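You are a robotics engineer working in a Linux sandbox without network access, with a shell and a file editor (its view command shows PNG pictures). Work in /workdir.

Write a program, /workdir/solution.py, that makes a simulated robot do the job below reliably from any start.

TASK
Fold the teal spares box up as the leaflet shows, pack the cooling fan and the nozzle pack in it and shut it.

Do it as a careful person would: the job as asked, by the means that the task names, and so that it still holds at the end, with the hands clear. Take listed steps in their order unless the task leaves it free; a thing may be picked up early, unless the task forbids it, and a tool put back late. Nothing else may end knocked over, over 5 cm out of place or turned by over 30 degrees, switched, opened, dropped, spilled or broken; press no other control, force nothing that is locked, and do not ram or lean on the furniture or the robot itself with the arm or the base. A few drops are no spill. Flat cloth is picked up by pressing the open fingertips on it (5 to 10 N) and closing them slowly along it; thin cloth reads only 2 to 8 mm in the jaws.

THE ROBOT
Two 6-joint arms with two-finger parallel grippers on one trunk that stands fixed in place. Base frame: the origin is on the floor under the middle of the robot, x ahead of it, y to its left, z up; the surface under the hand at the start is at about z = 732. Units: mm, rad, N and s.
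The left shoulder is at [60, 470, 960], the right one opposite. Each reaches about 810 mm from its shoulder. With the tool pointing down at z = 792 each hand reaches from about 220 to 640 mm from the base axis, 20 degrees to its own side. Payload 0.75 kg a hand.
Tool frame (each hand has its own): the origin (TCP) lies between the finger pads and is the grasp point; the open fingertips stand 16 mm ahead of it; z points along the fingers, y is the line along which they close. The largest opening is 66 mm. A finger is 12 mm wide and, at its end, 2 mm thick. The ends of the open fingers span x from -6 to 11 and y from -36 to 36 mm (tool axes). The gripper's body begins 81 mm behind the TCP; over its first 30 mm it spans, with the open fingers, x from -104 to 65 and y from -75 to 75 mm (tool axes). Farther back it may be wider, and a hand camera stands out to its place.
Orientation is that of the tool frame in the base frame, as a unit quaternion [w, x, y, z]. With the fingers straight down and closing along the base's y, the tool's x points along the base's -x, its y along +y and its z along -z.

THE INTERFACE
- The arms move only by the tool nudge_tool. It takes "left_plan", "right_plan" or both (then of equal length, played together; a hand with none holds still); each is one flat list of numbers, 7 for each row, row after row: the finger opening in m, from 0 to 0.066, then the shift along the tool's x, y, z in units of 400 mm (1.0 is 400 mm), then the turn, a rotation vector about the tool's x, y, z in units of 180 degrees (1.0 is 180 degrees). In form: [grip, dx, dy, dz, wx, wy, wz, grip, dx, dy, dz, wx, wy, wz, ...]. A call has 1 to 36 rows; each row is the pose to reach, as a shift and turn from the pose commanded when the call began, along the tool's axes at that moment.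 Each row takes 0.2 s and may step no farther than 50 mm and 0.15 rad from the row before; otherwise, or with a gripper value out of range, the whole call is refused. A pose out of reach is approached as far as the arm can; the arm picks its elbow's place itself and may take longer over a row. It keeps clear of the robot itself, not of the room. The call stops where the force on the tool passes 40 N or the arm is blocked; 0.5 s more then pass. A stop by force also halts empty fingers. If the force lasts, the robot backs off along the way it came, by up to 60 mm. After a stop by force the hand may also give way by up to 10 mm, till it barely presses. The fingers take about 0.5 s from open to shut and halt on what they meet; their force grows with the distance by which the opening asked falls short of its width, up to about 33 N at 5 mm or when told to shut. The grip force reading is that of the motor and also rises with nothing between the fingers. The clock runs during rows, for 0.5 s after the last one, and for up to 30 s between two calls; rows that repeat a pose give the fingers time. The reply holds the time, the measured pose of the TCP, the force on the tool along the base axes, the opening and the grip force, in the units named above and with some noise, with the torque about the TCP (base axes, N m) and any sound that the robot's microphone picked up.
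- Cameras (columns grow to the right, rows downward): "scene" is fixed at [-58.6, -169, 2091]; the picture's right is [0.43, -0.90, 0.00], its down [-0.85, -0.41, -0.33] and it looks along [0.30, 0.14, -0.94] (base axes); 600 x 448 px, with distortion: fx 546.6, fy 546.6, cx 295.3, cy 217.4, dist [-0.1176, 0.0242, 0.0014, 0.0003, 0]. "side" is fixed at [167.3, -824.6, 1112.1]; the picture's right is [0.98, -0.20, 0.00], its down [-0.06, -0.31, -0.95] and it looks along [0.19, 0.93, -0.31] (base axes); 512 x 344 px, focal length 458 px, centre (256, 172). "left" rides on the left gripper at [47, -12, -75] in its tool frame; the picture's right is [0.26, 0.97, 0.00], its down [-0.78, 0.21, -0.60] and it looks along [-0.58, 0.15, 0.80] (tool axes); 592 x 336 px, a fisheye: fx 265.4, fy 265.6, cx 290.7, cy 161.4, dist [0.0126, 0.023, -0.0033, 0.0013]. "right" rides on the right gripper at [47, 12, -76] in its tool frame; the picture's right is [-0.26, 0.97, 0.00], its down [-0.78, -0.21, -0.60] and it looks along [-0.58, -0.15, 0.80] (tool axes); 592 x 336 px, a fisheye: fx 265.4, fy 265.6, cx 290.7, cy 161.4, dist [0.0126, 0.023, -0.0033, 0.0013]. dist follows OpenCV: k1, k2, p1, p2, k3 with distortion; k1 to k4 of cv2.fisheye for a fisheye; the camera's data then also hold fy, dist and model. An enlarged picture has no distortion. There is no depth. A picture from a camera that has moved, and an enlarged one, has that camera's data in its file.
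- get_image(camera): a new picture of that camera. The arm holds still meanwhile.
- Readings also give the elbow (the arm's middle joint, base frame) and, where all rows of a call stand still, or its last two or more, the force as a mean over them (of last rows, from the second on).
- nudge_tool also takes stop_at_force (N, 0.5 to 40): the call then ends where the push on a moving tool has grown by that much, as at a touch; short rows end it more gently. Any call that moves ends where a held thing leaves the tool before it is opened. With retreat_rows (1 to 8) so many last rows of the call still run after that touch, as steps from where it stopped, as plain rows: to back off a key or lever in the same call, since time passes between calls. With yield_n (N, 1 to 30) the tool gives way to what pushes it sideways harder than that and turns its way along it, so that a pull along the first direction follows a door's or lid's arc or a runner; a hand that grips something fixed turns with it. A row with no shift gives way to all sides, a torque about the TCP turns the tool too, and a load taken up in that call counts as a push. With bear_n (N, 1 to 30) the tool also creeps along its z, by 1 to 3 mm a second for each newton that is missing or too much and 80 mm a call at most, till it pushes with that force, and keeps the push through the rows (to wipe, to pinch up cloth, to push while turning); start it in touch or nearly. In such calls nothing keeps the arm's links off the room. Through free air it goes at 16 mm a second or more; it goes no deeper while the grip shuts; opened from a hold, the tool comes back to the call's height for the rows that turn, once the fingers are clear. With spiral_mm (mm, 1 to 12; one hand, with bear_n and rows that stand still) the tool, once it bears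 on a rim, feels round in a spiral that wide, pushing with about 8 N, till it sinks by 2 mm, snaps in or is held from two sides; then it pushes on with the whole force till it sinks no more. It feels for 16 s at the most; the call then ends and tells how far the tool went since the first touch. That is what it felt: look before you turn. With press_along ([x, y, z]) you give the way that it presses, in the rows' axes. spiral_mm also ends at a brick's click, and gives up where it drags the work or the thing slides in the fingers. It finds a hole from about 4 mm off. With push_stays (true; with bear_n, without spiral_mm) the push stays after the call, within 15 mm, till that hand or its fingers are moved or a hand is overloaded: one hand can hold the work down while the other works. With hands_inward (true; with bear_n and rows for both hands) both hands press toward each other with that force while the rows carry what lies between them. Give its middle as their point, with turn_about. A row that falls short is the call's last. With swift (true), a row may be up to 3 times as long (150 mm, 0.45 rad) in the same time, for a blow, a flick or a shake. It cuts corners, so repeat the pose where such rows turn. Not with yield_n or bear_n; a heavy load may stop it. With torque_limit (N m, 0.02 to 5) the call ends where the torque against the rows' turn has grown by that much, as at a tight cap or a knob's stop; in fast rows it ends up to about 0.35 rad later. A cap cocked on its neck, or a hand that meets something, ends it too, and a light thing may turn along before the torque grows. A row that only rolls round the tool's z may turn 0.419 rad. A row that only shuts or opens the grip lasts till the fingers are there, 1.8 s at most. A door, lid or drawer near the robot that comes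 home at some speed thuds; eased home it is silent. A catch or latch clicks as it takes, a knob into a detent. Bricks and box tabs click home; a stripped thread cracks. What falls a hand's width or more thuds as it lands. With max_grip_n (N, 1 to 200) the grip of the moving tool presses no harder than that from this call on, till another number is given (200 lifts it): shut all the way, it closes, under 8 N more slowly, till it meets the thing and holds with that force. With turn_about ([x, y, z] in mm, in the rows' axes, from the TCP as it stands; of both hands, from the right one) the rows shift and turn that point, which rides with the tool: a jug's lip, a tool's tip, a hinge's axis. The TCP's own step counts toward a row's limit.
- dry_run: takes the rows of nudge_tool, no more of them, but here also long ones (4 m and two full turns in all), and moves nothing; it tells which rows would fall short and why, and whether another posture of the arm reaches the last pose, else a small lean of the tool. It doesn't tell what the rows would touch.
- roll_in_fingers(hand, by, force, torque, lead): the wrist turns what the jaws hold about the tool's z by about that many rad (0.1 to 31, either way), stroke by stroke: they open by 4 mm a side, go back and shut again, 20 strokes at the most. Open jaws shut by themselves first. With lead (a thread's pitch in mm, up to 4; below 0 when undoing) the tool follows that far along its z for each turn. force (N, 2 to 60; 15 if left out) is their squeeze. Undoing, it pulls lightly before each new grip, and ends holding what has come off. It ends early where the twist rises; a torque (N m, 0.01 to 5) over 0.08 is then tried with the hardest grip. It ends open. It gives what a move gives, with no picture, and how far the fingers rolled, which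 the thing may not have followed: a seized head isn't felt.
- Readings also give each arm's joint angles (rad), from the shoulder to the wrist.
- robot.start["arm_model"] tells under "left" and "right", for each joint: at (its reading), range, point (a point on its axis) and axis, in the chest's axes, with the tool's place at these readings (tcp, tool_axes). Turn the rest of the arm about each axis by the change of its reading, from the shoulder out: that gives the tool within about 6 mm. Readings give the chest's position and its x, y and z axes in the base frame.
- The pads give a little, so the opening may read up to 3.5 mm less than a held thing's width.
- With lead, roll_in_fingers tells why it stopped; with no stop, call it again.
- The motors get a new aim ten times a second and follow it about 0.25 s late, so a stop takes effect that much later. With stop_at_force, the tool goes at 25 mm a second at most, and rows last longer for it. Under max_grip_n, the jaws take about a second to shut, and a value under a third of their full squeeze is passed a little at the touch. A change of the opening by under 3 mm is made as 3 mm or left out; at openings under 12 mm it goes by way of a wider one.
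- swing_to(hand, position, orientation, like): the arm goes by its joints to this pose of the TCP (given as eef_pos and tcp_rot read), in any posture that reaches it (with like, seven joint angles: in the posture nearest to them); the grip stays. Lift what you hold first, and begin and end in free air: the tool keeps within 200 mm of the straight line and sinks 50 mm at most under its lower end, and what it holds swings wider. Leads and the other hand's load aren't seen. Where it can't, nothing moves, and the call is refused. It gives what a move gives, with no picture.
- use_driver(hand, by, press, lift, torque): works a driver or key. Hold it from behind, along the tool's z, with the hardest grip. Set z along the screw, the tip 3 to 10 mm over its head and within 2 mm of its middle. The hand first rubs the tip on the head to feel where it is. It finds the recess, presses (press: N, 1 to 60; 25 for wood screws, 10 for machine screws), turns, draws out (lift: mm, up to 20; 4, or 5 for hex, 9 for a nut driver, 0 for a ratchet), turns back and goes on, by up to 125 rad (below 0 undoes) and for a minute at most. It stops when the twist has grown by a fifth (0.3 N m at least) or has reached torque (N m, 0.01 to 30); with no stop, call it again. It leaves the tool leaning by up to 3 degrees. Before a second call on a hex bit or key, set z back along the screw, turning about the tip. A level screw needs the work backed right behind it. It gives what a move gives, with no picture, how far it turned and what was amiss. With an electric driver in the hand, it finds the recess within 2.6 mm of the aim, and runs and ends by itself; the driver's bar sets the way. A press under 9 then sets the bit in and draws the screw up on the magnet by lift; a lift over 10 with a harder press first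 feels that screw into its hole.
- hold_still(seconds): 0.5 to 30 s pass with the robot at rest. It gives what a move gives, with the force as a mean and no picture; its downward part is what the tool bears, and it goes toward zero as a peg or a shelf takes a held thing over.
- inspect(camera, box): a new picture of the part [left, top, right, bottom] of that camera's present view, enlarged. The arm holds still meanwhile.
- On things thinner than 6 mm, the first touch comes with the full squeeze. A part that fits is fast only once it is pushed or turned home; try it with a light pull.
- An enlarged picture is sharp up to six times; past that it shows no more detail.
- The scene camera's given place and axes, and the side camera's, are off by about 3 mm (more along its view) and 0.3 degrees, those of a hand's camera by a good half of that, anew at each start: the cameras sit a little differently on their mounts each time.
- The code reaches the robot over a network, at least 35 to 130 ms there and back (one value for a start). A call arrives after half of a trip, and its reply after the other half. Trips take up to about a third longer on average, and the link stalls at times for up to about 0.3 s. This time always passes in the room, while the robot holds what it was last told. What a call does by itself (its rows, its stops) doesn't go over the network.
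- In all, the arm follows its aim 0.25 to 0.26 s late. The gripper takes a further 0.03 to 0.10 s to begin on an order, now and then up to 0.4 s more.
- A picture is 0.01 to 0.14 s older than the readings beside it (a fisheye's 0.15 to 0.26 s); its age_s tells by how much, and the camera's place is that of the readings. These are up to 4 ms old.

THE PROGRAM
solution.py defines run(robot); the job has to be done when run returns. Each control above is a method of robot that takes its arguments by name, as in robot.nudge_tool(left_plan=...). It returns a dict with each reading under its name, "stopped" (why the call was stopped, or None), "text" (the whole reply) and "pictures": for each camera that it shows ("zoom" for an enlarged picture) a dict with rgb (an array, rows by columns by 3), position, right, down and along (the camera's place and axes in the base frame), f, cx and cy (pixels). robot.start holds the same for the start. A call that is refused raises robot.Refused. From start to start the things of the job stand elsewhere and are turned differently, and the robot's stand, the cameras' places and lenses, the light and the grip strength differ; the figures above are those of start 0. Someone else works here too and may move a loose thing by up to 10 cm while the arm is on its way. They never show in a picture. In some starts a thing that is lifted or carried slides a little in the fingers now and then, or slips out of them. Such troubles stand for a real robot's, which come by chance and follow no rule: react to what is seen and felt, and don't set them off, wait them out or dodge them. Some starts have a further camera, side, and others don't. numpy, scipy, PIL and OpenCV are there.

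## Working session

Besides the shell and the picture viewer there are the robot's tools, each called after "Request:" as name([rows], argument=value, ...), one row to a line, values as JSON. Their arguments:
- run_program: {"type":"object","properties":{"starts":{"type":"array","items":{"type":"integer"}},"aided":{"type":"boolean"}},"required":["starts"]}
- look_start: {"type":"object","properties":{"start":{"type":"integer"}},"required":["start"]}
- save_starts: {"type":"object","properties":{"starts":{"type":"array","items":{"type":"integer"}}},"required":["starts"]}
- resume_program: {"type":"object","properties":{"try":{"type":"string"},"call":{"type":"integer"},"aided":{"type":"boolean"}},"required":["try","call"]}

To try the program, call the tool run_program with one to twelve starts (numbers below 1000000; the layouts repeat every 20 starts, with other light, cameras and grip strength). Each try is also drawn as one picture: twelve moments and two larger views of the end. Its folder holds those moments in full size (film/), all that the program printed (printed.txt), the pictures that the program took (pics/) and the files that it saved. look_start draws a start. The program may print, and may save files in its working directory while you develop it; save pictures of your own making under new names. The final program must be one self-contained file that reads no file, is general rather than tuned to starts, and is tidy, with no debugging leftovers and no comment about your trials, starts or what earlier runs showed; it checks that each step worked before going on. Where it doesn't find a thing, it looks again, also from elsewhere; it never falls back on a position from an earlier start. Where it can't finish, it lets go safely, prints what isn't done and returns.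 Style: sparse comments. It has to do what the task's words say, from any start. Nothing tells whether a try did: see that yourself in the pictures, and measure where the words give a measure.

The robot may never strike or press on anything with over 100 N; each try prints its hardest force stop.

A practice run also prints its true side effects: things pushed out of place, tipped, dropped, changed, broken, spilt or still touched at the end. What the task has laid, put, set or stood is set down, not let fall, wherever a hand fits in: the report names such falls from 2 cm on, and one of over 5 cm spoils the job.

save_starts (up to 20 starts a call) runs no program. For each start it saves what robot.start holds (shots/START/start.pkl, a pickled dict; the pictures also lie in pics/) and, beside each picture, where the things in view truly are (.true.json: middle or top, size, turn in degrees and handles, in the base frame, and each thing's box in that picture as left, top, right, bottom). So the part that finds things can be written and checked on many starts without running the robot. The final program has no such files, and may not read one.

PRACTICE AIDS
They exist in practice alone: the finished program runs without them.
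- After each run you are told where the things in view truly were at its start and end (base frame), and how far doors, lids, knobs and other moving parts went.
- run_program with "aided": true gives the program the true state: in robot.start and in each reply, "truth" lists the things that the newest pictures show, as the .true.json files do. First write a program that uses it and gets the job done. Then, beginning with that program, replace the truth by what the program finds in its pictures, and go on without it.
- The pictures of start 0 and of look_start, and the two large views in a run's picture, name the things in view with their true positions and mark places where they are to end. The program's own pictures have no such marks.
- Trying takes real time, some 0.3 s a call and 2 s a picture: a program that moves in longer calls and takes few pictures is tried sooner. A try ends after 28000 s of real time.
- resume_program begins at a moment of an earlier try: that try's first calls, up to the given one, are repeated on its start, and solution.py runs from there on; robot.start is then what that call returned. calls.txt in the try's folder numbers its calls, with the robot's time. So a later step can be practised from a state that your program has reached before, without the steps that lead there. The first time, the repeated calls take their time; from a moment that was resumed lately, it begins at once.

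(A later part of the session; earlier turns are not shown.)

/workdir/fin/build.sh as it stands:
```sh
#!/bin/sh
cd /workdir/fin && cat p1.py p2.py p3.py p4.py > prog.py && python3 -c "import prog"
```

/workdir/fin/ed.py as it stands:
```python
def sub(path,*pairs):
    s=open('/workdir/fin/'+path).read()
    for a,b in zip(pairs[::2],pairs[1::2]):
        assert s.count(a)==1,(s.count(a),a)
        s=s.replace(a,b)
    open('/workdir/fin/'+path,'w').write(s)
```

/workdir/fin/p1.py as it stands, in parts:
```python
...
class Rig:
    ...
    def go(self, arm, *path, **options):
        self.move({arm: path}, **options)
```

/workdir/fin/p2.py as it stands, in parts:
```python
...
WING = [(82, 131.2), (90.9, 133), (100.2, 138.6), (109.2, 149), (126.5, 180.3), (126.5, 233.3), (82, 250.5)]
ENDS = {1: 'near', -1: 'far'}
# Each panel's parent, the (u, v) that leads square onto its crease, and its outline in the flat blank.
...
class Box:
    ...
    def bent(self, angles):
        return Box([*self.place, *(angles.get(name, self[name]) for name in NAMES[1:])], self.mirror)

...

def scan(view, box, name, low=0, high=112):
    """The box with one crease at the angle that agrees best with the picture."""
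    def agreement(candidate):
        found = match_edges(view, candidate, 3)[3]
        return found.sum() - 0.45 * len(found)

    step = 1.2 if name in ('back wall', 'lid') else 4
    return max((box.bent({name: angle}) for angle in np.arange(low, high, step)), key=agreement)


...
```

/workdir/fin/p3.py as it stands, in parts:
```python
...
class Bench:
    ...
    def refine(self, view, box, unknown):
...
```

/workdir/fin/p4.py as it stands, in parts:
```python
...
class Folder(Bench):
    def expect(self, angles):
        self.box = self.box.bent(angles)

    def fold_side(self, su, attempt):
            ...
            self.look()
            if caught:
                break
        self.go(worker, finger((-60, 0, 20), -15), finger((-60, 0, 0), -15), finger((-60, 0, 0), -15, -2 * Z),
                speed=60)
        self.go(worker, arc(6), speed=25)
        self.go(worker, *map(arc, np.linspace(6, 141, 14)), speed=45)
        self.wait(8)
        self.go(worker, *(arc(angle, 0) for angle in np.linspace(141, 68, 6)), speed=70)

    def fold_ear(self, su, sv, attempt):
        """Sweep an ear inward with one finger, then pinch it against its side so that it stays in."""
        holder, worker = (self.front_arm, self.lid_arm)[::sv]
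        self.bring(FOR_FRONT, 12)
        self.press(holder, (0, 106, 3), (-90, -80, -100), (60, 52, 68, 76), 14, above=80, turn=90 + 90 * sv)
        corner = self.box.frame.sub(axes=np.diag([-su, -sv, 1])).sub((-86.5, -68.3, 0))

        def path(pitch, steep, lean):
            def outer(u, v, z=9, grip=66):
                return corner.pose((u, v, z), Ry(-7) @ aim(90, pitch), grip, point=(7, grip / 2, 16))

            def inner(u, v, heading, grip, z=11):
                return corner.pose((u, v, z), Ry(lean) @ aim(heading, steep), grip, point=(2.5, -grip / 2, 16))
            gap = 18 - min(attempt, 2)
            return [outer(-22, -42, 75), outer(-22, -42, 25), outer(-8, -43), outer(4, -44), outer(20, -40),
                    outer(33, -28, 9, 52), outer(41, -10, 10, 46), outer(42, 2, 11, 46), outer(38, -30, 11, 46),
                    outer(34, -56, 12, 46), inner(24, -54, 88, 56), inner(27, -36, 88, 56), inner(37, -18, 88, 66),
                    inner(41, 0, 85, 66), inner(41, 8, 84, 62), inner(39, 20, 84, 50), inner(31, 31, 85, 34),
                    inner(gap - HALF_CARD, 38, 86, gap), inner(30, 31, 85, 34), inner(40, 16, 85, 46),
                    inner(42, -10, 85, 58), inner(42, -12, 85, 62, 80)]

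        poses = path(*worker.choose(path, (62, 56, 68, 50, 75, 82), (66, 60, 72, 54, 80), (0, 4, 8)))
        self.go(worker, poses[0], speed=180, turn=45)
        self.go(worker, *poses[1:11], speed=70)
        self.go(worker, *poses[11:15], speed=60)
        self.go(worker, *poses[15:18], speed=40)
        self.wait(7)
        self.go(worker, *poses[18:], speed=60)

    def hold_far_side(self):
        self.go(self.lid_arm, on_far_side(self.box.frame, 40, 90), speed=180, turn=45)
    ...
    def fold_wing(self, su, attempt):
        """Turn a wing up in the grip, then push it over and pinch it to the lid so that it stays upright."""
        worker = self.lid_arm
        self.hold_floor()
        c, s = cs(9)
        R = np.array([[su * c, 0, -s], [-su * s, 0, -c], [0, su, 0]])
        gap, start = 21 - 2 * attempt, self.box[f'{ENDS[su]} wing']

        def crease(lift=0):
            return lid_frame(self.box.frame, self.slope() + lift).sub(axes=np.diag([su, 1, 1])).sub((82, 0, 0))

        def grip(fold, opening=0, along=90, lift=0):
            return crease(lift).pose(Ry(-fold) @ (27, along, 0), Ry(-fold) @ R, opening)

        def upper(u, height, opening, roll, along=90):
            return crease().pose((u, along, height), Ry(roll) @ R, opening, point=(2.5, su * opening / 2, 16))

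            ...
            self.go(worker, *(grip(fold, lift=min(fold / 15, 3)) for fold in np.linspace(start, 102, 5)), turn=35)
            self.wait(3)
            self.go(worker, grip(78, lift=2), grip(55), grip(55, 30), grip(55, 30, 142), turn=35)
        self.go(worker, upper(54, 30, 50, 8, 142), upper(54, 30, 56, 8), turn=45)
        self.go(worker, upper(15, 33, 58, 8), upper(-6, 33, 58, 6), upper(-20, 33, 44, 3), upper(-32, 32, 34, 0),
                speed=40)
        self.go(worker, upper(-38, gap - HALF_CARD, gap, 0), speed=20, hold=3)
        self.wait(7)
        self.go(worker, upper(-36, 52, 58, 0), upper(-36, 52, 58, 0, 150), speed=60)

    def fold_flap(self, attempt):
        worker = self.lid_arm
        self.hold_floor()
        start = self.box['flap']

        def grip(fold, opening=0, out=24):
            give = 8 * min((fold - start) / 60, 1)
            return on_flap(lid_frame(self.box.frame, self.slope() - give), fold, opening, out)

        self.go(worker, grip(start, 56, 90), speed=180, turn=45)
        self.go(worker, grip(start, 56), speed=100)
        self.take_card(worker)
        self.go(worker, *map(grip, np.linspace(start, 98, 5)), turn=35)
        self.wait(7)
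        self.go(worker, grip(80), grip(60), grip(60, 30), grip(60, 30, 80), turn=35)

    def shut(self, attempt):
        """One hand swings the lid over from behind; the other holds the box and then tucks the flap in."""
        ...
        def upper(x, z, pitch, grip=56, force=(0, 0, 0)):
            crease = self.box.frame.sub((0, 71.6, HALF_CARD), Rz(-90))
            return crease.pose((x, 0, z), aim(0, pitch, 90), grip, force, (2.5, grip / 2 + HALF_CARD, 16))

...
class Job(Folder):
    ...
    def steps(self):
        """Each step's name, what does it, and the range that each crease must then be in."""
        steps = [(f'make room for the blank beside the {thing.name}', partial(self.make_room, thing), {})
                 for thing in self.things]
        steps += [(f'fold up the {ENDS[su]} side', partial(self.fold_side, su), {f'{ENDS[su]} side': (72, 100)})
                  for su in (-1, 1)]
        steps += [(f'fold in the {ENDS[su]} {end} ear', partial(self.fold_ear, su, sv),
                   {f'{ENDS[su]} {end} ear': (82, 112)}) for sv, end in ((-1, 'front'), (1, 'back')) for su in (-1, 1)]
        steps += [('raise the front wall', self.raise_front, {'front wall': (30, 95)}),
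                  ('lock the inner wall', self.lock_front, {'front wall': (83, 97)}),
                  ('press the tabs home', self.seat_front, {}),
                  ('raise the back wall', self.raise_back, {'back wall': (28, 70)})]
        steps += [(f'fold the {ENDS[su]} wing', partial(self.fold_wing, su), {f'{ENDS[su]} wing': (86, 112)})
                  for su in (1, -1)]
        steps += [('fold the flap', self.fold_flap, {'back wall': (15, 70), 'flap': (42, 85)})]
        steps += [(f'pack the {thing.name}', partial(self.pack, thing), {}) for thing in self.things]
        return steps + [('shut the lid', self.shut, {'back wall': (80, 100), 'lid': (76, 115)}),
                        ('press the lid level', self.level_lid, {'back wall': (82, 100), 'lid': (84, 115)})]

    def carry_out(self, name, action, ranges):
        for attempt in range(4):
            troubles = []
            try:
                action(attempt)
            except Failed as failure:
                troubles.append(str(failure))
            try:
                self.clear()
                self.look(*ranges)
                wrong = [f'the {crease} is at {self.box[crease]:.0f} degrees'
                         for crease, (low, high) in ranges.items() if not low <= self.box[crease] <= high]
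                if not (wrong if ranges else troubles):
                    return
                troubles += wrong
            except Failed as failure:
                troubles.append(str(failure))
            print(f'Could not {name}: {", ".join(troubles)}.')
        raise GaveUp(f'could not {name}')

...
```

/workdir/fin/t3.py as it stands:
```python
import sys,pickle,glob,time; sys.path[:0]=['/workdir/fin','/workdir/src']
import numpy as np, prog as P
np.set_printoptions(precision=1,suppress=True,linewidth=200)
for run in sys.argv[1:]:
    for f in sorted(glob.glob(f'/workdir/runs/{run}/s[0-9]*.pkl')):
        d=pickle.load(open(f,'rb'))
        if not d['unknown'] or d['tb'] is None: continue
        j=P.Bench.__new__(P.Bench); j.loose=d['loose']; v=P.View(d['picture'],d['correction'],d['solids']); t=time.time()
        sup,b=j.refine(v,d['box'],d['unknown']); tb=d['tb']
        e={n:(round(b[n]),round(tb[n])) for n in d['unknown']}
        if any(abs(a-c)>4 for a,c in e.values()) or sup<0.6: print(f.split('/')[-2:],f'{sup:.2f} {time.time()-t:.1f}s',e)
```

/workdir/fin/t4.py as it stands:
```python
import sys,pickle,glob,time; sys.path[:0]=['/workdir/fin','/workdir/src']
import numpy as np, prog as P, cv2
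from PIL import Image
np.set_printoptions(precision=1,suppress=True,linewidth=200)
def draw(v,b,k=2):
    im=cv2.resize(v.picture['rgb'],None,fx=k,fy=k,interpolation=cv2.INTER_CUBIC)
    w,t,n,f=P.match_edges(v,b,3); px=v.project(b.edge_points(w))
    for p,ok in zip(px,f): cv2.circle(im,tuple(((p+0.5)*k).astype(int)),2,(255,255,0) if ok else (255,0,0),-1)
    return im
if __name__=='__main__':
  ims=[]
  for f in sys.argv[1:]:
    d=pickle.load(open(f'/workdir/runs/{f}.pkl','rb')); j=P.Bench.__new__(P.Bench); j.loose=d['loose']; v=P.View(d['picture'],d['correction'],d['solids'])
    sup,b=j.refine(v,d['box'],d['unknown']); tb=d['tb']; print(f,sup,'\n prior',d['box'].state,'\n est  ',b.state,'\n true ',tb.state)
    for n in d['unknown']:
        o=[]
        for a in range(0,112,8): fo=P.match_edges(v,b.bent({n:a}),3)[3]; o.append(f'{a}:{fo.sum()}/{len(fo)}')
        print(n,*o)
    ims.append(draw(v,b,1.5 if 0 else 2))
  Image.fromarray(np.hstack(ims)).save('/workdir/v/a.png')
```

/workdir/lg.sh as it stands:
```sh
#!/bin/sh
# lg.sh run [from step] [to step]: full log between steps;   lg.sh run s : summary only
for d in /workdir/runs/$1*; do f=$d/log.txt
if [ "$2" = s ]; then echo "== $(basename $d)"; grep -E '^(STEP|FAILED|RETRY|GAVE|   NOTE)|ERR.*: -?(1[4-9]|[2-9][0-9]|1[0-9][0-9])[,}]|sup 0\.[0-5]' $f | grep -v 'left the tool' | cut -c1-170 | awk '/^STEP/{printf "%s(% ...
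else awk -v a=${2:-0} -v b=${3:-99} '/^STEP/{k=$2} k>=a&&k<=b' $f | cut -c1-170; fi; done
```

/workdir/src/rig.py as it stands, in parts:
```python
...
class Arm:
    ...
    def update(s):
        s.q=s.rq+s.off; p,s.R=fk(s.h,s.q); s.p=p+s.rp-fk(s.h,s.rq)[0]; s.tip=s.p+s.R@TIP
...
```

Request:
run_program(starts=[5,16,17,19], aided=true)

```text
start 5: the program ran to its end; ended at 907 s after 408 calls; force stops 0; side effects: none; picture: runs/054_start5/film.png
truly, at the start (base frame, mm): teal spares box middle [450.0, 42.0, 733.0], turned -6.0 degrees; cooling fan middle [367.0, 396.0, 742.0], turned -39.0 degrees; teal spares box inside top [451.0, 43.0, 735.0], turned -6.0 degrees; nozzle pack middle [548.0, -338.0, 741.0], turned -62.0 degrees; teal spares box left back ear middle [348.0, 150.0, 733.0], turned to 0.0 degrees (shut 90.0, open 0.0); teal spares box left lid wing middle [368.0, 245.0, 733.0], turned to 0.0 degrees (shut 90.0, open 0.0); teal spares box back wall middle [460.0, 140.0, 733.0], turned to -0.0 degrees (shut 90.0, open 0.0); teal spares box lid middle [469.0, 232.0, 733.0], turned to 0.0 degrees (shut 90.0, open 0.0); teal spares box left side middle [338.0, 53.0, 733.0], turned to -0.0 degrees (shut 90.0, open 0.0); teal spares box left front ear middle [328.0, -44.0, 733.0], turned to -0.0 degrees (shut 90.0, open 0.0); teal spares box inner wall middle [435.0, -115.0, 733.0], turned to -0.0 degrees (shut 90.0, open 0.0); teal spares box wall top middle [438.0, -86.0, 733.0], turned to -0.0 degrees (shut 90.0, open 0.0); teal spares box front wall middle [441.0, -56.0, 733.0], turned to -0.0 degrees (shut 90.0, open 0.0); teal spares box lid flap middle [478.0, 320.0, 733.0], turned to 0.0 degrees (shut 90.0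, open 0.0); teal spares box right back ear middle [572.0, 128.0, 733.0], turned to 0.0 degrees (shut 90.0, open 0.0); teal spares box right lid wing middle [571.0, 225.0, 733.0], turned to 0.0 degrees (shut 90.0, open 0.0)
truly, at the end (base frame, mm): teal spares box middle [401.0, -11.0, 733.0], turned -3.0 degrees; cooling fan middle [366.0, 6.0, 745.0], turned 2.0 degrees; teal spares box inside top [401.0, -9.0, 735.0], turned -3.0 degrees; nozzle pack middle [422.0, -19.0, 744.0], turned -180.0 degrees; teal spares box left front ear middle [340.0, -75.0, 760.0], turned to 89.6 degrees (shut 90.0, open 0.0); teal spares box left back ear middle [348.0, 60.0, 760.0], turned to 92.4 degrees (shut 90.0, open 0.0); teal spares box left side middle [315.0, -5.0, 760.0], turned to 89.4 degrees (shut 90.0, open 0.0); teal spares box left lid wing middle [320.0, -3.0, 770.0], turned to 92.0 degrees (shut 90.0, open 0.0); teal spares box wall top middle [397.0, -79.0, 787.0], turned to 85.9 degrees (shut 90.0, open 0.0); teal spares box lid flap middle [398.0, -71.0, 771.0], turned to 89.8 degrees (shut 90.0, open 0.0); teal spares box front wall middle [397.0, -82.0, 760.0], turned to 89.5 degrees (shut 90.0, open 0.0); teal spares box inner wall middle [397.0, -75.0, 761.0], turned to 93.3 degrees (shut 90.0, open 0.0); teal spares box back wall middle [406.0, 62.0, 760.0], turned to 87.8 degrees (shut 90.0, open 0.0); teal spares box lid middle [402.0, -3.0, 790.0], turned to 89.6 degrees (shut 90.0, open 0.0)
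truly, parts that move: teal spares box left back ear turns from 90 (shut) to 0 (open) degrees: 0 at the start, -13.8 to 162.1 on the way, 92.4 at the end; teal spares box left lid wing turns from 90 (shut) to 0 (open) degrees: 0 at the start, 0 to 155.4 on the way, 92 at the end; teal spares box back wall turns from 90 (shut) to 0 (open) degrees: -0 at the start, -1.3 to 90.6 on the way, 87.8 at the end; teal spares box lid turns from 90 (shut) to 0 (open) degrees: 0 at the start, -2 to 89.6 on the way, 89.6 at the end; teal spares box left side turns from 90 (shut) to 0 (open) degrees: -0 at the start, -0.5 to 141.3 on the way, 89.4 at the end; teal spares box left front ear turns from 90 (shut) to 0 (open) degrees: -0 at the start, -13.8 to 161.3 on the way, 89.6 at the end; teal spares box inner wall turns from 90 (shut) to 0 (open) degrees: -0 at the start, -0 to 116.7 on the way, 93.3 at the end; teal spares box wall top turns from 90 (shut) to 0 (open) degrees: -0 at the start, -0 to 88.3 on the way, 85.9 at the end
done up to 17 real 758

start 16: the program ran to its end; ended at 881 s after 399 calls; force stops 0; side effects: none; picture: runs/054_start16/film.png
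truly, at the start (base frame, mm): teal spares box middle [455.0, 51.0, 733.0], turned -16.0 degrees; cooling fan middle [373.0, 399.0, 742.0], turned 90.0 degrees; teal spares box inside top [455.0, 53.0, 735.0], turned -16.0 degrees; nozzle pack middle [404.0, -305.0, 741.0], turned -56.0 degrees; teal spares box left lid wing middle [411.0, 266.0, 733.0], turned to 0.0 degrees (shut 90.0, open 0.0); teal spares box lid middle [508.0, 235.0, 733.0], turned to 0.0 degrees (shut 90.0, open 0.0); teal spares box lid flap middle [533.0, 320.0, 733.0], turned to 0.0 degrees (shut 90.0, open 0.0); teal spares box left back ear middle [373.0, 177.0, 733.0], turned to 0.0 degrees (shut 90.0, open 0.0); teal spares box back wall middle [482.0, 145.0, 733.0], turned to -0.0 degrees (shut 90.0, open 0.0); teal spares box right lid wing middle [607.0, 209.0, 733.0], turned to 0.0 degrees (shut 90.0, open 0.0); teal spares box right back ear middle [590.0, 113.0, 733.0], turned to 0.0 degrees (shut 90.0, open 0.0); teal spares box left side middle [346.0, 83.0, 733.0], turned to -0.0 degrees (shut 90.0, open 0.0); teal spares box inner wall middle [410.0, -100.0, 733.0], turned to -0.0 degrees (shut 90.0, open 0.0); teal spares box wall top middle [419.0, -72.0, 733.0], turned to -0.0 degrees (shut 90.0, open 0.0); teal spares box left front ear middle [319.0, -11.0, 733.0], turned to -0.0 degrees (shut 90.0, open 0.0); teal spares box front wall middle [427.0, -43.0, 733.0], turned to -0.0 degrees (shut 90.0, open 0.0)
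truly, at the end (base frame, mm): teal spares box middle [407.0, -4.0, 733.0], turned -3.0 degrees; cooling fan middle [369.0, 14.0, 745.0], turned 89.0 degrees; teal spares box inside top [407.0, -2.0, 735.0], turned -3.0 degrees; nozzle pack middle [428.0, -12.0, 744.0], turned 1.0 degrees; teal spares box left front ear middle [347.0, -70.0, 760.0], turned to 89.6 degrees (shut 90.0, open 0.0); teal spares box left back ear middle [353.0, 67.0, 760.0], turned to 89.8 degrees (shut 90.0, open 0.0); teal spares box left side middle [321.0, 0.0, 760.0], turned to 89.2 degrees (shut 90.0, open 0.0); teal spares box left lid wing middle [326.0, 3.0, 769.0], turned to 92.5 degrees (shut 90.0, open 0.0); teal spares box wall top middle [404.0, -72.0, 787.0], turned to 86.4 degrees (shut 90.0, open 0.0); teal spares box front wall middle [404.0, -76.0, 760.0], turned to 89.5 degrees (shut 90.0, open 0.0); teal spares box lid flap middle [405.0, -64.0, 768.0], turned to 88.7 degrees (shut 90.0, open 0.0); teal spares box inner wall middle [404.0, -69.0, 761.0], turned to 92.8 degrees (shut 90.0, open 0.0); teal spares box back wall middle [411.0, 69.0, 760.0], turned to 87.5 degrees (shut 90.0, open 0.0); teal spares box lid middle [408.0, 3.0, 788.0], turned to 90.8 degrees (shut 90.0, open 0.0)
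truly, parts that move: teal spares box left lid wing turns from 90 (shut) to 0 (open) degrees: 0 at the start, -0.2 to 156.1 on the way, 92.5 at the end; teal spares box lid turns from 90 (shut) to 0 (open) degrees: 0 at the start, -0.8 to 90.8 on the way, 90.8 at the end; teal spares box lid flap turns from 90 (shut) to 0 (open) degrees: 0 at the start, -10.5 to 116.7 on the way, 88.7 at the end; teal spares box left back ear turns from 90 (shut) to 0 (open) degrees: 0 at the start, -11.6 to 162.5 on the way, 89.8 at the end; teal spares box back wall turns from 90 (shut) to 0 (open) degrees: -0 at the start, -1.2 to 90.6 on the way, 87.5 at the end; teal spares box right lid wing turns from 90 (shut) to 0 (open) degrees: 0 at the start, 0 to 154.7 on the way, 91.7 at the end; teal spares box right back ear turns from 90 (shut) to 0 (open) degrees: 0 at the start, -8.4 to 161 on the way, 92.1 at the end; teal spares box left side turns from 90 (shut) to 0 (open) degrees: -0 at the start, -0.3 to 140.2 on the way, 89.2 at the end
done up to 17 real 745

start 17: the program ran to its end; ended at 883 s after 396 calls; force stops 0; side effects: none; picture: runs/054_start17/film.png
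truly, at the start (base frame, mm): teal spares box middle [466.0, 129.0, 733.0], turned 167.0 degrees; cooling fan middle [653.0, 336.0, 742.0], turned -109.0 degrees; teal spares box inside top [466.0, 127.0, 735.0], turned 167.0 degrees; nozzle pack middle [478.0, -232.0, 741.0], turned -21.0 degrees; teal spares box right lid wing middle [323.0, -38.0, 733.0], turned to 0.0 degrees (shut 90.0, open 0.0); teal spares box lid flap middle [403.0, -144.0, 733.0], turned to 0.0 degrees (shut 90.0, open 0.0); teal spares box lid middle [423.0, -58.0, 733.0], turned to -0.0 degrees (shut 90.0, open 0.0); teal spares box right front ear middle [378.0, 249.0, 733.0], turned to -0.0 degrees (shut 90.0, open 0.0); teal spares box wall top middle [495.0, 254.0, 733.0], turned to -0.0 degrees (shut 90.0, open 0.0); teal spares box front wall middle [488.0, 225.0, 733.0], turned to -0.0 degrees (shut 90.0, open 0.0); teal spares box inner wall middle [501.0, 282.0, 733.0], turned to -0.0 degrees (shut 90.0, open 0.0); teal spares box right back ear middle [334.0, 59.0, 733.0], turned to 0.0 degrees (shut 90.0, open 0.0); teal spares box right side middle [356.0, 154.0, 733.0], turned to -0.0 degrees (shut 90.0, open 0.0); teal spares box back wall middle [444.0, 33.0, 733.0], turned to -0.0 degrees (shut 90.0, open 0.0); teal spares box left lid wing middle [522.0, -84.0, 733.0], turned to 0.0 degrees (shut 90.0, open 0.0); teal spares box left front ear middle [598.0, 198.0, 733.0], turned to -0.0 degrees (shut 90.0, open 0.0)
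truly, at the end (base frame, mm): teal spares box middle [405.0, 13.0, 733.0], turned -177.0 degrees; cooling fan middle [426.0, 23.0, 745.0], turned -88.0 degrees; teal spares box inside top [405.0, 11.0, 735.0], turned -177.0 degrees; nozzle pack middle [366.0, -5.0, 744.0], turned 0.0 degrees; teal spares box right front ear middle [344.0, 78.0, 760.0], turned to 89.6 degrees (shut 90.0, open 0.0); teal spares box right back ear middle [350.0, -57.0, 760.0], turned to 92.9 degrees (shut 90.0, open 0.0); teal spares box right lid wing middle [324.0, 6.0, 772.0], turned to 93.0 degrees (shut 90.0, open 0.0); teal spares box right side middle [318.0, 8.0, 760.0], turned to 89.3 degrees (shut 90.0, open 0.0); teal spares box wall top middle [401.0, 81.0, 787.0], turned to 87.2 degrees (shut 90.0, open 0.0); teal spares box lid flap middle [402.0, 73.0, 775.0], turned to 91.1 degrees (shut 90.0, open 0.0); teal spares box front wall middle [401.0, 84.0, 760.0], turned to 89.5 degrees (shut 90.0, open 0.0); teal spares box inner wall middle [402.0, 77.0, 761.0], turned to 92.0 degrees (shut 90.0, open 0.0); teal spares box back wall middle [408.0, -60.0, 760.0], turned to 87.7 degrees (shut 90.0, open 0.0); teal spares box lid middle [405.0, 5.0, 792.0], turned to 87.9 degrees (shut 90.0, open 0.0)
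truly, parts that move: teal spares box right lid wing turns from 90 (shut) to 0 (open) degrees: 0 at the start, 0 to 156.8 on the way, 93 at the end; teal spares box lid flap turns from 90 (shut) to 0 (open) degrees: 0 at the start, -10.1 to 121.6 on the way, 91.1 at the end; teal spares box lid turns from 90 (shut) to 0 (open) degrees: -0 at the start, -0.7 to 87.9 on the way, 87.9 at the end; teal spares box right front ear turns from 90 (shut) to 0 (open) degrees: -0 at the start, -11.2 to 162.3 on the way, 89.6 at the end; teal spares box wall top turns from 90 (shut) to 0 (open) degrees: -0 at the start, -0 to 89 on the way, 87.2 at the end; teal spares box front wall turns from 90 (shut) to 0 (open) degrees: -0 at the start, -0.1 to 91.2 on the way, 89.5 at the end; teal spares box inner wall turns from 90 (shut) to 0 (open) degrees: -0 at the start, -0 to 113.4 on the way, 92 at the end; teal spares box right back ear turns from 90 (shut) to 0 (open) degrees: 0 at the start, -11.2 to 162.6 on the way, 92.9 at the end
Could not fold in the near back ear: the near back ear is at 0 degrees.
done up to 17 real 742

start 19: the program ran to its end; ended at 791 s after 347 calls; force stops 0; side effects: none; picture: runs/054_start19/film.png
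truly, at the start (base frame, mm): teal spares box middle [471.0, 144.0, 733.0], turned 169.0 degrees; cooling fan middle [389.0, 441.0, 742.0], turned 62.0 degrees; teal spares box inside top [471.0, 142.0, 735.0], turned 169.0 degrees; nozzle pack middle [630.0, -159.0, 741.0], turned -145.0 degrees; stepper driver middle [440.0, -515.0, 752.0], turned -90.0 degrees; stepper driver middle [495.0, -515.0, 752.0], turned 0.0 degrees; stepper driver middle [440.0, -460.0, 752.0], turned 0.0 degrees; relay middle [547.0, -490.0, 755.0], turned 0.0 degrees; stepper driver middle [440.0, -405.0, 752.0], turned -90.0 degrees; processor module middle [495.0, -425.0, 750.0], turned -90.0 degrees; teal spares box right front ear middle [380.0, 262.0, 733.0], turned to -0.0 degrees (shut 90.0, open 0.0); teal spares box right side middle [360.0, 166.0, 733.0], turned to -0.0 degrees (shut 90.0, open 0.0); memory card middle [547.0, -420.0, 750.0], turned -90.0 degrees; teal spares box front wall middle [491.0, 240.0, 733.0], turned to -0.0 degrees (shut 90.0, open 0.0); teal spares box wall top middle [496.0, 270.0, 733.0], turned to -0.0 degrees (shut 90.0, open 0.0); teal spares box right back ear middle [341.0, 71.0, 733.0], turned to 0.0 degrees (shut 90.0, open 0.0)
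truly, at the end (base frame, mm): teal spares box middle [410.0, 6.0, 733.0], turned -173.0 degrees; cooling fan middle [389.0, 441.0, 742.0], turned 62.0 degrees; teal spares box inside top [410.0, 5.0, 735.0], turned -173.0 degrees; nozzle pack middle [630.0, -159.0, 741.0], turned -145.0 degrees; teal spares box right lid wing middle [347.0, -172.0, 810.0], turned to 87.0 degrees (shut 90.0, open 0.0); teal spares box right front ear middle [345.0, 68.0, 760.0], turned to 89.6 degrees (shut 90.0, open 0.0); teal spares box lid flap middle [438.0, -228.0, 844.0], turned to 59.4 degrees (shut 90.0, open 0.0); teal spares box right back ear middle [360.0, -66.0, 760.0], turned to 94.5 degrees (shut 90.0, open 0.0); teal spares box right side middle [324.0, -4.0, 760.0], turned to 89.1 degrees (shut 90.0, open 0.0); teal spares box lid middle [431.0, -169.0, 791.0], turned to -1.8 degrees (shut 90.0, open 0.0); teal spares box wall top middle [402.0, 74.0, 787.0], turned to 87.9 degrees (shut 90.0, open 0.0); teal spares box front wall middle [402.0, 78.0, 760.0], turned to 89.5 degrees (shut 90.0, open 0.0); teal spares box inner wall middle [402.0, 71.0, 761.0], turned to 91.3 degrees (shut 90.0, open 0.0); teal spares box back wall middle [421.0, -88.0, 747.0], turned to 29.8 degrees (shut 90.0, open 0.0)
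truly, parts that move: teal spares box right front ear turns from 90 (shut) to 0 (open) degrees: -0 at the start, -10 to 161.7 on the way, 89.6 at the end; teal spares box right side turns from 90 (shut) to 0 (open) degrees: -0 at the start, -0 to 139.5 on the way, 89.1 at the end; teal spares box front wall turns from 90 (shut) to 0 (open) degrees: -0 at the start, -0.1 to 91.3 on the way, 89.5 at the end; teal spares box wall top turns from 90 (shut) to 0 (open) degrees: -0 at the start, -0 to 89.5 on the way, 87.9 at the end; teal spares box right back ear turns from 90 (shut) to 0 (open) degrees: 0 at the start, -9.9 to 162.8 on the way, 94.5 at the end; teal spares box right lid wing turns from 90 (shut) to 0 (open) degrees: 0 at the start, 0 to 148 on the way, 87 at the end; teal spares box lid flap turns from 90 (shut) to 0 (open) degrees: 0 at the start, -10 to 101.7 on the way, 59.4 at the end; teal spares box back wall turns from 90 (shut) to 0 (open) degrees: -0 at the start, -1.2 to 90.6 on the way, 29.8 at the end
Could not fold the flap: the flap is at 8 degrees.
Could not fold the flap: the flap is at 18 degrees.
Could not fold the flap: the flap is at 103 degrees.
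GAVE UP at 14 strict
```

```bash
cd /workdir; ./lg.sh 054 s
```

```text
== 054_start16
0(36) 1(39) 2(42) 3(104) 4(124) 5(149) 6(164) 7(179) 8(194) 9(216) 
   NOTE 247 lock_front:1147/press_tabs_home:1103 ['heard: click, click']
10(255) 11(272) 12(288) 13(309) 14(330) 15(345) 16(360) 17(376) 
LOOK 399 carry_out:1458 [405.7   6.4 183.3] sup 0.49 moved 3.2 cpu 11.0 {'bw': 88, 'lid': 109} ERR [-1.7  2.4  0.7] {'wt': 4, 'iw': -3, 'lid': 18}
18(end) 
== 054_start17
0(36) 1(39) 2(56) 3(98) 4(118) 5(143) 6(158) 7(173) 
LOOK 188 carry_out:1458 [412.2  23.7 167.1] sup 0.89 moved 5.9 cpu 1.4 {'nbe': 0} ERR [-1.1  0.3 -0.1] {'nbe': -96}
RETRY 7 1
LOOK 190 press:891/confirm:881 [412.1  23.7 167.1] sup 0.89 moved 0.1 cpu 0.3 {} ERR [-1.2  0.2 -0.1] {'nbe': -96}
LOOK 192 fold_ear:1024/press:893 [412.1  23.7 167.1] sup 0.91 moved 0.0 cpu 0.3 {} ERR [-1.2  0.2 -0.1] {'nbe': -96}
8(203) 9(225) 
   NOTE 247 lock_front:1147/press_tabs_home:1103 ['heard: click, click']
10(255) 11(272) 12(288) 13(309) 14(330) 15(345) 16(360) 17(375) 18(end) 
== 054_start19
0(36) 1(39) 2(42) 3(84) 4(104) 5(129) 6(144) 7(159) 8(174) 9(196) 
   NOTE 217 lock_front:1147/press_tabs_home:1103 ['heard: click, click']
10(225) 11(242) 12(258) 13(279) 14(302) 
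LOOK 317 carry_out:1458 [408.8  -0.3 185.3] sup 0.72 moved 2.1 cpu 4.5 {'bw': 40, 'flap': 8} ERR [-1.7 -3.  -1.5] {'bw': 8, 'flap': -48, 'fw': 9}
RETRY 14 1
LOOK 319 press:891/confirm:881 [408.9   0.  185.4] sup 0.66 moved 0.4 cpu 0.3 {} ERR [-1.6 -2.6 -1.5] {'bw': 4, 'lid': 7, 'flap': -46, 'fw': 8}
LOOK 321 hold_floor:1206/press:893 [408.9   0.3 185.4] sup 0.62 moved 0.3 cpu 0.3 {} ERR [-1.5 -2.5 -1.3] {'lid': 10, 'flap': -43, 'fw': 7}
LOOK 332 carry_out:1458 [409.    1.5 185.5] sup 0.72 moved 1.6 cpu 4.3 {'bw': 32, 'flap': 18} ERR [-1.5 -3.  -1.3] {'lid': 9, 'flap': -41, 'fw': 6}
RETRY 14 2
LOOK 334 press:891/confirm:881 [409.1   1.8 185.5] sup 0.64 moved 0.3 cpu 0.2 {} ERR [-1.4 -2.7 -1.4] {'lid': 9, 'flap': -38, 'fw': 5}
LOOK 336 hold_floor:1206/press:893 [408.7   2.6 185.3] sup 0.63 moved 1.5 cpu 0.2 {} ERR [-1.4 -2.5 -1.4] {'lid': 8, 'flap': -34, 'fw': 4}
LOOK 347 carry_out:1458 [408.5   3.4 185.5] sup 0.67 moved 1.1 cpu 3.9 {'bw': 30, 'flap': 103} ERR [-1.5 -2.8 -1.3] {'lid': 5, 'flap': 44, 'fw': 3}
RETRY 14 3
GAVE UP strict

== 054_start5
0(36) 1(39) 2(42) 3(114) 4(134) 5(159) 6(174) 7(189) 8(204) 9(226) 
   NOTE 260 lock_front:1147/press_tabs_home:1108 ['heard: click, click']
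10(267) 11(284) 12(300) 13(321) 14(342) 15(357) 16(372) 17(387) 18(end) 
```

```bash
cd /workdir/fin && sed -i 's/ims.append(draw(v,b,1.5 if 0 else 2))/ims.append(np.vstack([draw(v,b,1),draw(v,b.bent({n:tb[n] for n in P.NAMES[1:]}),1)]))/' t4.py && sed -i 's/cv2.circle(im,tuple(((p+0.5)\*k).astype(int)),2,/cv2.circle(im,tuple(((p+0.5)*k).astype(int)),k,/' t4.py && python3 t4.py 054_start19/s317 054_start17/s188 054_start16/s399
```

```text
054_start19/s317 0.7162162162162162 
 prior [409.3  -2.  185.5  90.   90.   90.   39.3  -0.9   0.   90.   90.   90.   90.   94.6  94.7  87.5  92.1] 
 est   [408.8  -0.3 185.3  90.   90.   90.   39.6   2.3   8.1  90.   90.   90.   90.   95.   95.5  85.1 100.5] 
 true  [410.5   2.7 186.9  89.5  88.   91.2  31.6  -0.   56.4  89.1  91.1  89.6  89.6  94.5  95.1  87.   91.8]
back wall 0:198/363 8:199/384 16:207/404 24:221/388 32:237/355 40:288/375 48:229/380 56:179/312 64:171/285 72:165/420 80:121/310 88:116/346 96:121/344 104:158/428
flap 0:255/373 8:288/372 16:287/372 24:240/354 32:240/356 40:240/348 48:240/426 56:240/427 64:240/462 72:240/445 80:240/444 88:240/443 96:240/350 104:240/350
054_start17/s188 0.893581081081081 
 prior [409.9  22.8 166.5   0.    0.    0.    0.    0.    0.   83.3  80.3  95.   95.1   0.   96.5   0.    0. ] 
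 est   [412.2  23.7 167.1   0.    0.    0.    0.    0.    0.   81.4  80.1  95.1  95.1   0.3  96.3   0.    0. ] 
 true  [413.2  23.4 167.2  -0.    0.6  -0.    0.   -0.    0.3  80.2  79.7  95.2  95.4  96.2  95.1   0.2   0.2]
near back ear 0:553/576 8:538/579 16:532/571 24:531/573 32:532/588 40:528/576 48:529/576 56:529/577 64:531/578 72:532/579 80:534/578 88:541/575 96:551/575 104:546/575
054_start16/s399 0.48717948717948717 
 prior [406.6   3.4 183.3  90.   90.   90.   88.   90.   88.   90.   90.   90.   90.   90.   90.   93.   93.3] 
 est   [405.7   6.4 183.3  90.   90.   90.   88.  108.6  88.   90.   90.   90.   90.   90.   90.   93.4  93.3] 
 true  [407.4   4.  182.7  89.5  86.4  92.8  87.5  90.8  88.7  89.2  90.6  89.6  89.6  89.8  92.1  92.5  91.7]
back wall 0:101/257 8:99/299 16:97/294 24:96/263 32:95/265 40:94/277 48:96/275 56:99/236 64:111/227 72:109/222 80:106/209 88:148/213 96:115/252 104:117/222
lid 0:99/238 8:125/233 16:162/261 24:159/274 32:158/306 40:121/244 48:119/232 56:119/217 64:120/212 72:120/209 80:127/209 88:148/213 96:141/206 104:141/206
```

View /workdir/v/a.png

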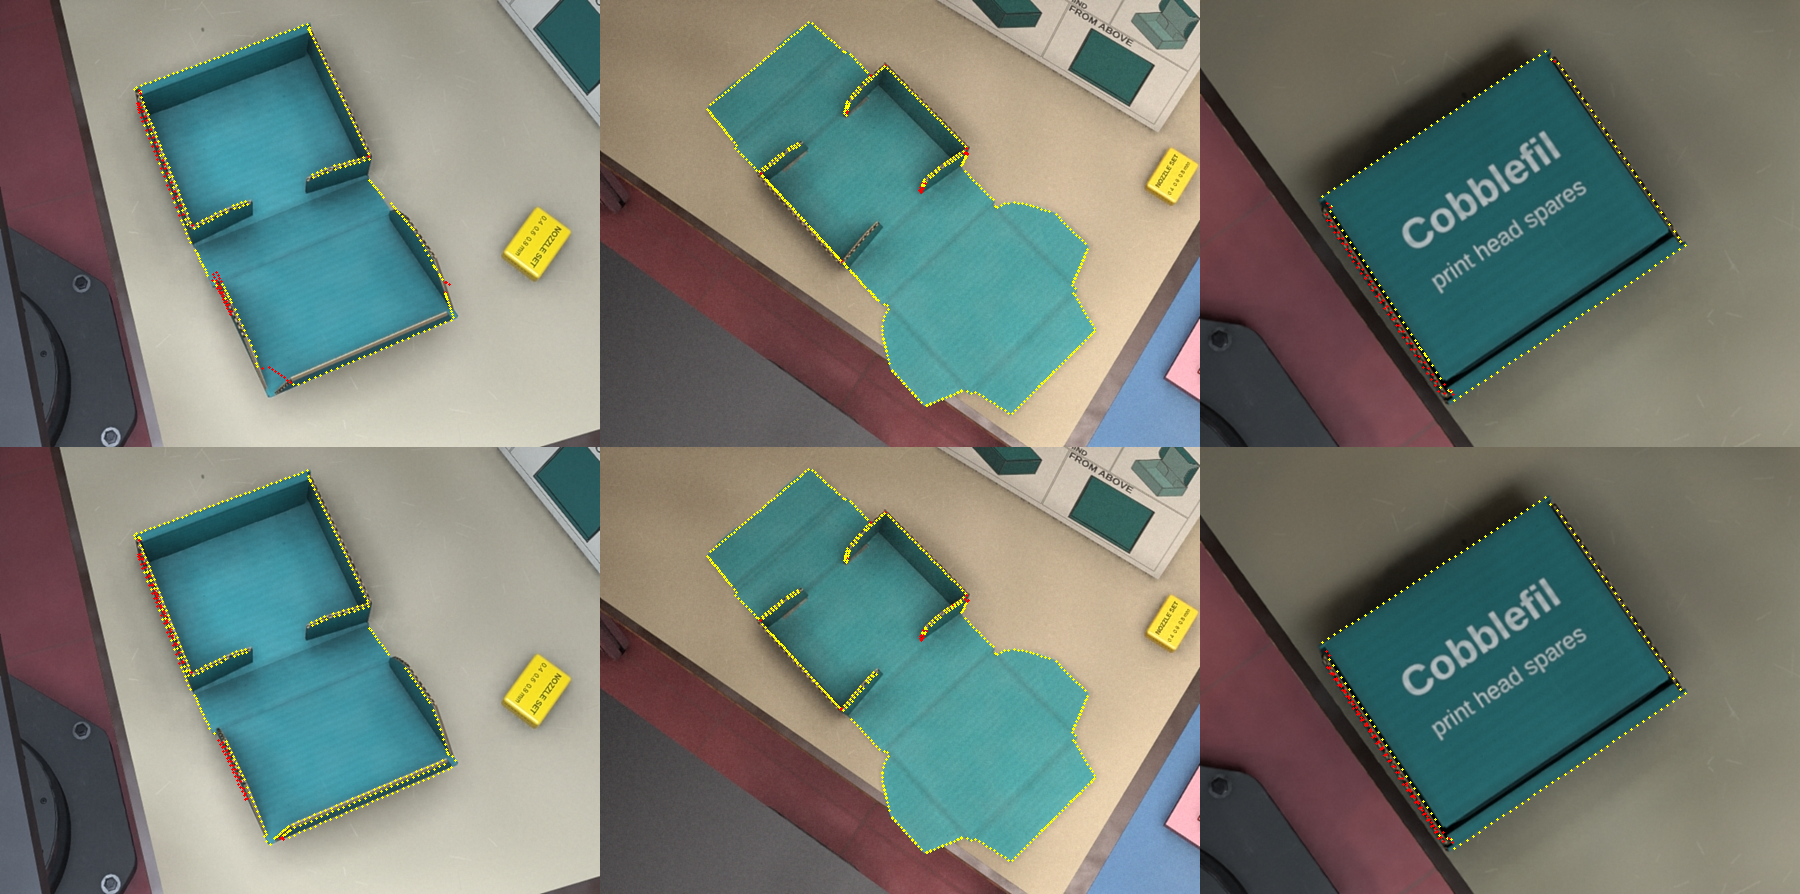

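```bash
cd /workdir/fin && python3 - <<'EOF'
from ed import sub
sub('p2.py','''def scan(view, box, name, low=0, high=112):
    """The box with one crease at the angle that agrees best with the picture."""
''','''def scan(view, box, name):
    """The box with one crease at the angle that agrees best with the picture, or in doubt as expected."""
''',"        return found.sum() - 0.45 * len(found)\n","        return found.sum() - 0.45 * len(found) + 11 * (abs(candidate[name] - box[name]) < 12)\n",
'''    step = 1.2 if name in ('back wall', 'lid') else 4
    return max((box.bent({name: angle}) for angle in np.arange(low, high, step)), key=agreement)
''','''    angles = np.arange(0, 95, 1.2) if name in ('back wall', 'lid') else range(0, 112, 4)
    return max((box.bent({name: angle}) for angle in angles), key=agreement)
''')
sub('p4.py','''in np.linspace(141, 68, 6)), speed=70)
''','''in np.linspace(141, 68, 6)), speed=70)
        self.expect({f'{ENDS[su]} side': 82})
''','''        self.go(worker, *poses[18:], speed=60)
''','''        self.go(worker, *poses[18:], speed=60)
        self.expect({f'{ENDS[su]} {WALLS[sv]} ear': 95})
''','''upper(-36, 52, 58, 0, 150), speed=60)
''','''upper(-36, 52, 58, 0, 150), speed=60)
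        self.expect({f'{ENDS[su]} wing': 92})
''','''grip(60, 30, 80), turn=35)
''','''grip(60, 30, 80), turn=35)
        self.expect({'back wall': 32, 'lid': 0, 'flap': 57})
''',"gap, start = 21 - 2 * attempt,","gap, start = 19.5 - min(attempt, 2),",
'''        steps += [(f'fold in the {ENDS[su]} {end} ear', partial(self.fold_ear, su, sv),
                   {f'{ENDS[su]} {end} ear': (82, 112)}) for sv, end in ((-1, 'front'), (1, 'back')) for su in (-1, 1)]
''','''        steps += [(f'fold in the {ENDS[su]} {WALLS[sv]} ear', partial(self.fold_ear, su, sv),
                   {f'{ENDS[su]} {WALLS[sv]} ear': (84, 112)}) for sv in (-1, 1) for su in (-1, 1)]
''',"""                wrong = [f'the {crease} is at {self.box[crease]:.0f} degrees'
                         for crease, (low, high) in ranges.items() if not low <= self.box[crease] <= high]
""","""                wrong = [f'the {crease} is at {self.box[crease]:.0f} degrees' for crease, (low, high) in ranges.items()
                         if not low - attempt <= self.box[crease] <= high + attempt]
""")
sub('p2.py',"ENDS = {1: 'near', -1: 'far'}","ENDS, WALLS = {1: 'near', -1: 'far'}, {1: 'back', -1: 'front'}")
sub('t3.py',"        sup,b=j.refine(v,d['box'],d['unknown'])","        E={'side':82,'ear':95,'wing':92,'flap':57}; ex={n:E[n.split()[-1]] for n in d['unknown'] if n.split()[-1] in E}\n        if 'flap' in ex: ex.update({'back wall':32,'lid':0})\n        sup,b=j.refine(v,d['box'].bent(ex),d['unknown'])")
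EOF
./build.sh; (python3 t3.py '052_*' '053_*' > /tmp/o1 & python3 t3.py '054_*' > /tmp/o2; wait); cat /tmp/o1 /tmp/o2
```

```text
['052_start14', 's199.pkl'] 0.92 3.4s {'front wall': (59, 49)}
['052_start2', 's140.pkl'] 0.79 3.2s {'far front ear': (95, 69)}
['052_start2', 's165.pkl'] 0.78 4.0s {'far front ear': (95, 71)}
['052_start2', 's267.pkl'] 0.75 3.7s {'front wall': (54, 49)}
['053_start0', 's217.pkl'] 0.88 3.3s {'front wall': (45, 51)}
['053_start0', 's411.pkl'] 0.44 7.6s {'back wall': (89, 88), 'lid': (96, 93)}
['053_start0', 's412.pkl'] 0.89 8.1s {'back wall': (91, 88), 'lid': (88, 93)}
['053_start0', 's413.pkl'] 0.43 7.4s {'back wall': (89, 88), 'lid': (96, 93)}
['053_start14', 's204.pkl'] 0.95 1.2s {'front wall': (43, 51)}
['053_start14', 's326.pkl'] 0.91 4.4s {'back wall': (33, 32), 'flap': (63, 56)}
['053_start2', 's207.pkl'] 0.90 1.4s {'front wall': (45, 51)}
['053_start2', 's425.pkl'] 0.76 6.0s {'back wall': (89, 88), 'lid': (86, 93)}
['054_start16', 's216.pkl'] 0.90 2.9s {'front wall': (44, 51)}
['054_start16', 's397.pkl'] 0.47 11.1s {'back wall': (88, 88), 'lid': (90, 91)}
['054_start16', 's399.pkl'] 0.48 11.2s {'back wall': (88, 88), 'lid': (90, 91)}
['054_start17', 's225.pkl'] 0.90 2.9s {'front wall': (45, 50)}
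['054_start5', 's226.pkl'] 0.94 3.2s {'front wall': (45, 50)}
```

```bash
cd /workdir && ./lg.sh 054_start5 9 9 | sed -n '14,50p' | cut -c1-140;  ./lg.sh 054_start5 2 2 | grep -E 'bring|drag:91[6-9]|drag:92' | cut -c1-140
```

```text
   239 lock_front:1138 [403.2 -11.8 171.9]  wt=70 iw=110 F* e[1,0,0] f[-5,6,1] w8 B e[0,1,1] f[1,-1,11] w2
   240 lock_front:1139 [403.1 -11.6 171.9]  wt=67 iw=108 F* e[2,0,-1] f[-2,3,-3] w18 B e[-1,1,1] f[1,-1,11] w2
   241 lock_front:1140 [403.1 -11.3 171.9]  wt=61 F* e[0,2,0] f[-4,6,-3] w18 B e[-1,1,1] f[0,0,12] w2
   242 lock_front:1141 [403.4 -10.8 171.6]  wt=63 iw=117 F* e[1,0,0] f[-3,4,0] w8 B e[-1,1,1] f[0,-1,11] w2
   243 lock_front:1144 [404.1  -9.6 171.8]   F e[1,-2,0] f[-1,3,0] w8 B* e[0,2,-5] f[1,1,-3] w30
LOOK 244 lock_front:1147/press_tabs_home:1094 [405.3  -8.5 171.6] sup 0.79 moved 1.6 cpu 0.2 {} ERR [ 1.2  1.1 -0.2] {'wt': 9, 'iw': -9}
   245 press_tabs_home:1098 [404.2  -9.1 171.8]   F e[0,-1,0] f[-1,2,1] w8 B* e[0,1,-4] f[3,4,0] w0
   246 press_tabs_home:1100 [404.6  -8.8 171.9] 1  F e[0,-2,0] f[-2,2,-1] w8 B* e[-1,-1,2] f[-2,-3,10] w0
   247 press_tabs_home:1103 [404.3  -8.8 172. ]   F* e[0,-2,0] f[1,-1,14] w8 B* e[1,1,0] f[-5,-7,12] w0
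   248 press_tabs_home:1103 [404.2  -8.8 172. ]  wt=67 iw=112 F* e[0,-3,-1] f[-7,2,18] w8 B* e[1,1,0] f[-6,-8,15] w0
   249 press_tabs_home:1103 [404.1  -8.8 172. ]  wt=71 iw=110 F* e[1,-2,-1] f[-4,-1,13] w8 B* e[3,5,-3] f[-1,3,16] w0
   250 press_tabs_home:1103 [404.3  -8.5 172.2]  wt=76 iw=104 ns=89 F* e[1,-3,-2] f[-1,-2,16] w8 B* e[17,17,-41] f[-1,0,1] w0
   251 press_tabs_home:1108 [404.4 -10.6 171.6] 1  F* e[0,0,0] f[1,0,0] w8 B* e[1,1,-1] f[-5,-7,-1] w0
LOOK 252 lock_front:1147/press_tabs_home:1094 [406.1  -9.6 171.3] sup 0.78 moved 1.8 cpu 0.2 {} ERR [ 1.7  1.1 -0.3] {'wt': -4, 'iw': 3}
   253 press_tabs_home:1098 [404.6 -11.1 171.6] 1  F e[0,0,1] f[-1,0,0] w8 B* e[-2,0,0] f[5,7,0] w0
   254 press_tabs_home:1100 [404.8 -11.2 172. ] 1  F e[0,0,1] f[2,0,-3] w8 B* e[1,-1,4] f[-1,2,4] w0
   255 press_tabs_home:1103 [403.5 -10.7 171.7]   F* e[1,-1,-2] f[-2,1,12] w8 B* e[2,-1,2] f[-4,-5,12] w0
   256 press_tabs_home:1103 [403.4 -10.6 171.7]   F* e[1,-1,-3] f[-9,5,13] w8 B* e[2,0,3] f[-5,-5,14] w0
   257 press_tabs_home:1103 [402.7 -10.6 171.6]  wt=78 iw=102 F* e[1,-1,-2] f[-6,5,2] w8 B* e[3,2,1] f[-2,-3,17] w0
   258 press_tabs_home:1103 [402.2 -10.4 171.5]   F* e[2,0,-3] f[-6,5,0] w9 B* e[4,4,1] f[-8,-9,21] w0
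   259 press_tabs_home:1103 [401.9 -10.3 171.3]   F* e[3,0,-3] f[-6,4,0] w9 B* e[5,3,1] f[-5,-5,25] w0
   NOTE 260 lock_front:1147/press_tabs_home:1108 ['heard: click, click']
   260 press_tabs_home:1108 [404.3 -11.7 171.3] 1 wt=80 iw=100 F* e[-1,0,2] f[0,0,0] w8 B* e[3,0,0] f[-3,-6,-1] w0
   261 clear:759 [404.5 -12.1 171.4] 1  F e[0,1,2] f[0,-1,-2] w8 B* e[2,1,-1] f[0,0,-3] w0
   263 lock_front:1149 [405.  -12.4 171.3]   F* e[0,-2,-5] f[0,0,1] w24
   264 lock_front:1150 [405.  -12.4 171.3]   F* e[5,-2,-6] f[-1,2,-3] w66
   265 clear:759 [405.  -12.3 171.4]   F* e[0,-1,-1] f[1,0,-2] w66
LOOK 267 carry_out:1458 [406.3 -11.2 171.3] sup 0.76 moved 1.7 cpu 1.3 {'fw': 90} ERR [ 1.3  1.3 -0.1] {'wt': 11, 'iw': -10}
LOOK 44 bring:948/drag:910 [451.7 -40.4 185.5] sup 0.89 moved 0.0 cpu 0.1 {} ERR [ 1.4  1.3 -0.1] {}
   47 drag:916 [417.4  12.7 170.2]   F* e[-1,1,4] f[1,-1,-2] w20 B* e[0,1,2] f[1,1,-3] w20
LOOK 54 fold_side:976/bring:950 [419.   13.9 170. ] sup 0.85 moved 135.7 cpu 0.6 {} ERR [ 1.6  1.2 -0.2] {}
LOOK 56 bring:948/drag:910 [418.9  13.8 170. ] sup 0.88 moved 0.2 cpu 0.2 {} ERR [ 1.5  1.2 -0.2] {}
   59 drag:916 [414.9  17.6 166.3]   F* e[0,1,2] f[1,-1,-1] w20 B* e[-1,0,3] f[1,1,-2] w20
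LOOK 64 fold_side:976/bring:950 [416.4  18.9 166.1] sup 0.84 moved 25.4 cpu 0.2 {} ERR [ 1.6  1.2 -0.2] {}
LOOK 66 bring:948/drag:910 [416.5  18.8 166.1] sup 0.86 moved 0.1 cpu 0.2 {} ERR [ 1.6  1.2 -0.2] {}
   69 drag:916 [413.2  18.6 165.2]   F* e[0,0,2] f[1,-1,-1] w20 B* e[-2,0,4] f[-1,1,-2] w20
LOOK 74 fold_side:976/bring:950 [414.9  19.7 165. ] sup 0.85 moved 7.9 cpu 0.2 {} ERR [ 1.7  1.2 -0.2] {}
LOOK 76 bring:948/drag:910 [414.9  19.8 165. ] sup 0.85 moved 0.1 cpu 0.2 {} ERR [ 1.6  1.2 -0.2] {}
   79 drag:916 [412.5  18.8 164.1]   F* e[-2,1,5] f[1,-1,-2] w20 B* e[0,1,2] f[1,1,-2] w20
LOOK 84 fold_side:976/bring:950 [414.1  20.  163.9] sup 0.85 moved 6.6 cpu 0.2 {} ERR [ 1.5  1.2 -0.1] {}
LOOK 86 bring:948/drag:910 [414.   19.9 163.9] sup 0.87 moved 0.1 cpu 0.2 {} ERR [ 1.5  1.1 -0.1] {}
   89 drag:916 [410.9  19.2 163.1]   F* e[-1,0,2] f[1,0,-2] w20 B* e[-1,0,3] f[0,2,-2] w20
LOOK 94 fold_side:976/bring:950 [412.5  20.4 162.9] sup 0.85 moved 7.4 cpu 0.2 {} ERR [ 1.5  1.2 -0.2] {}
```

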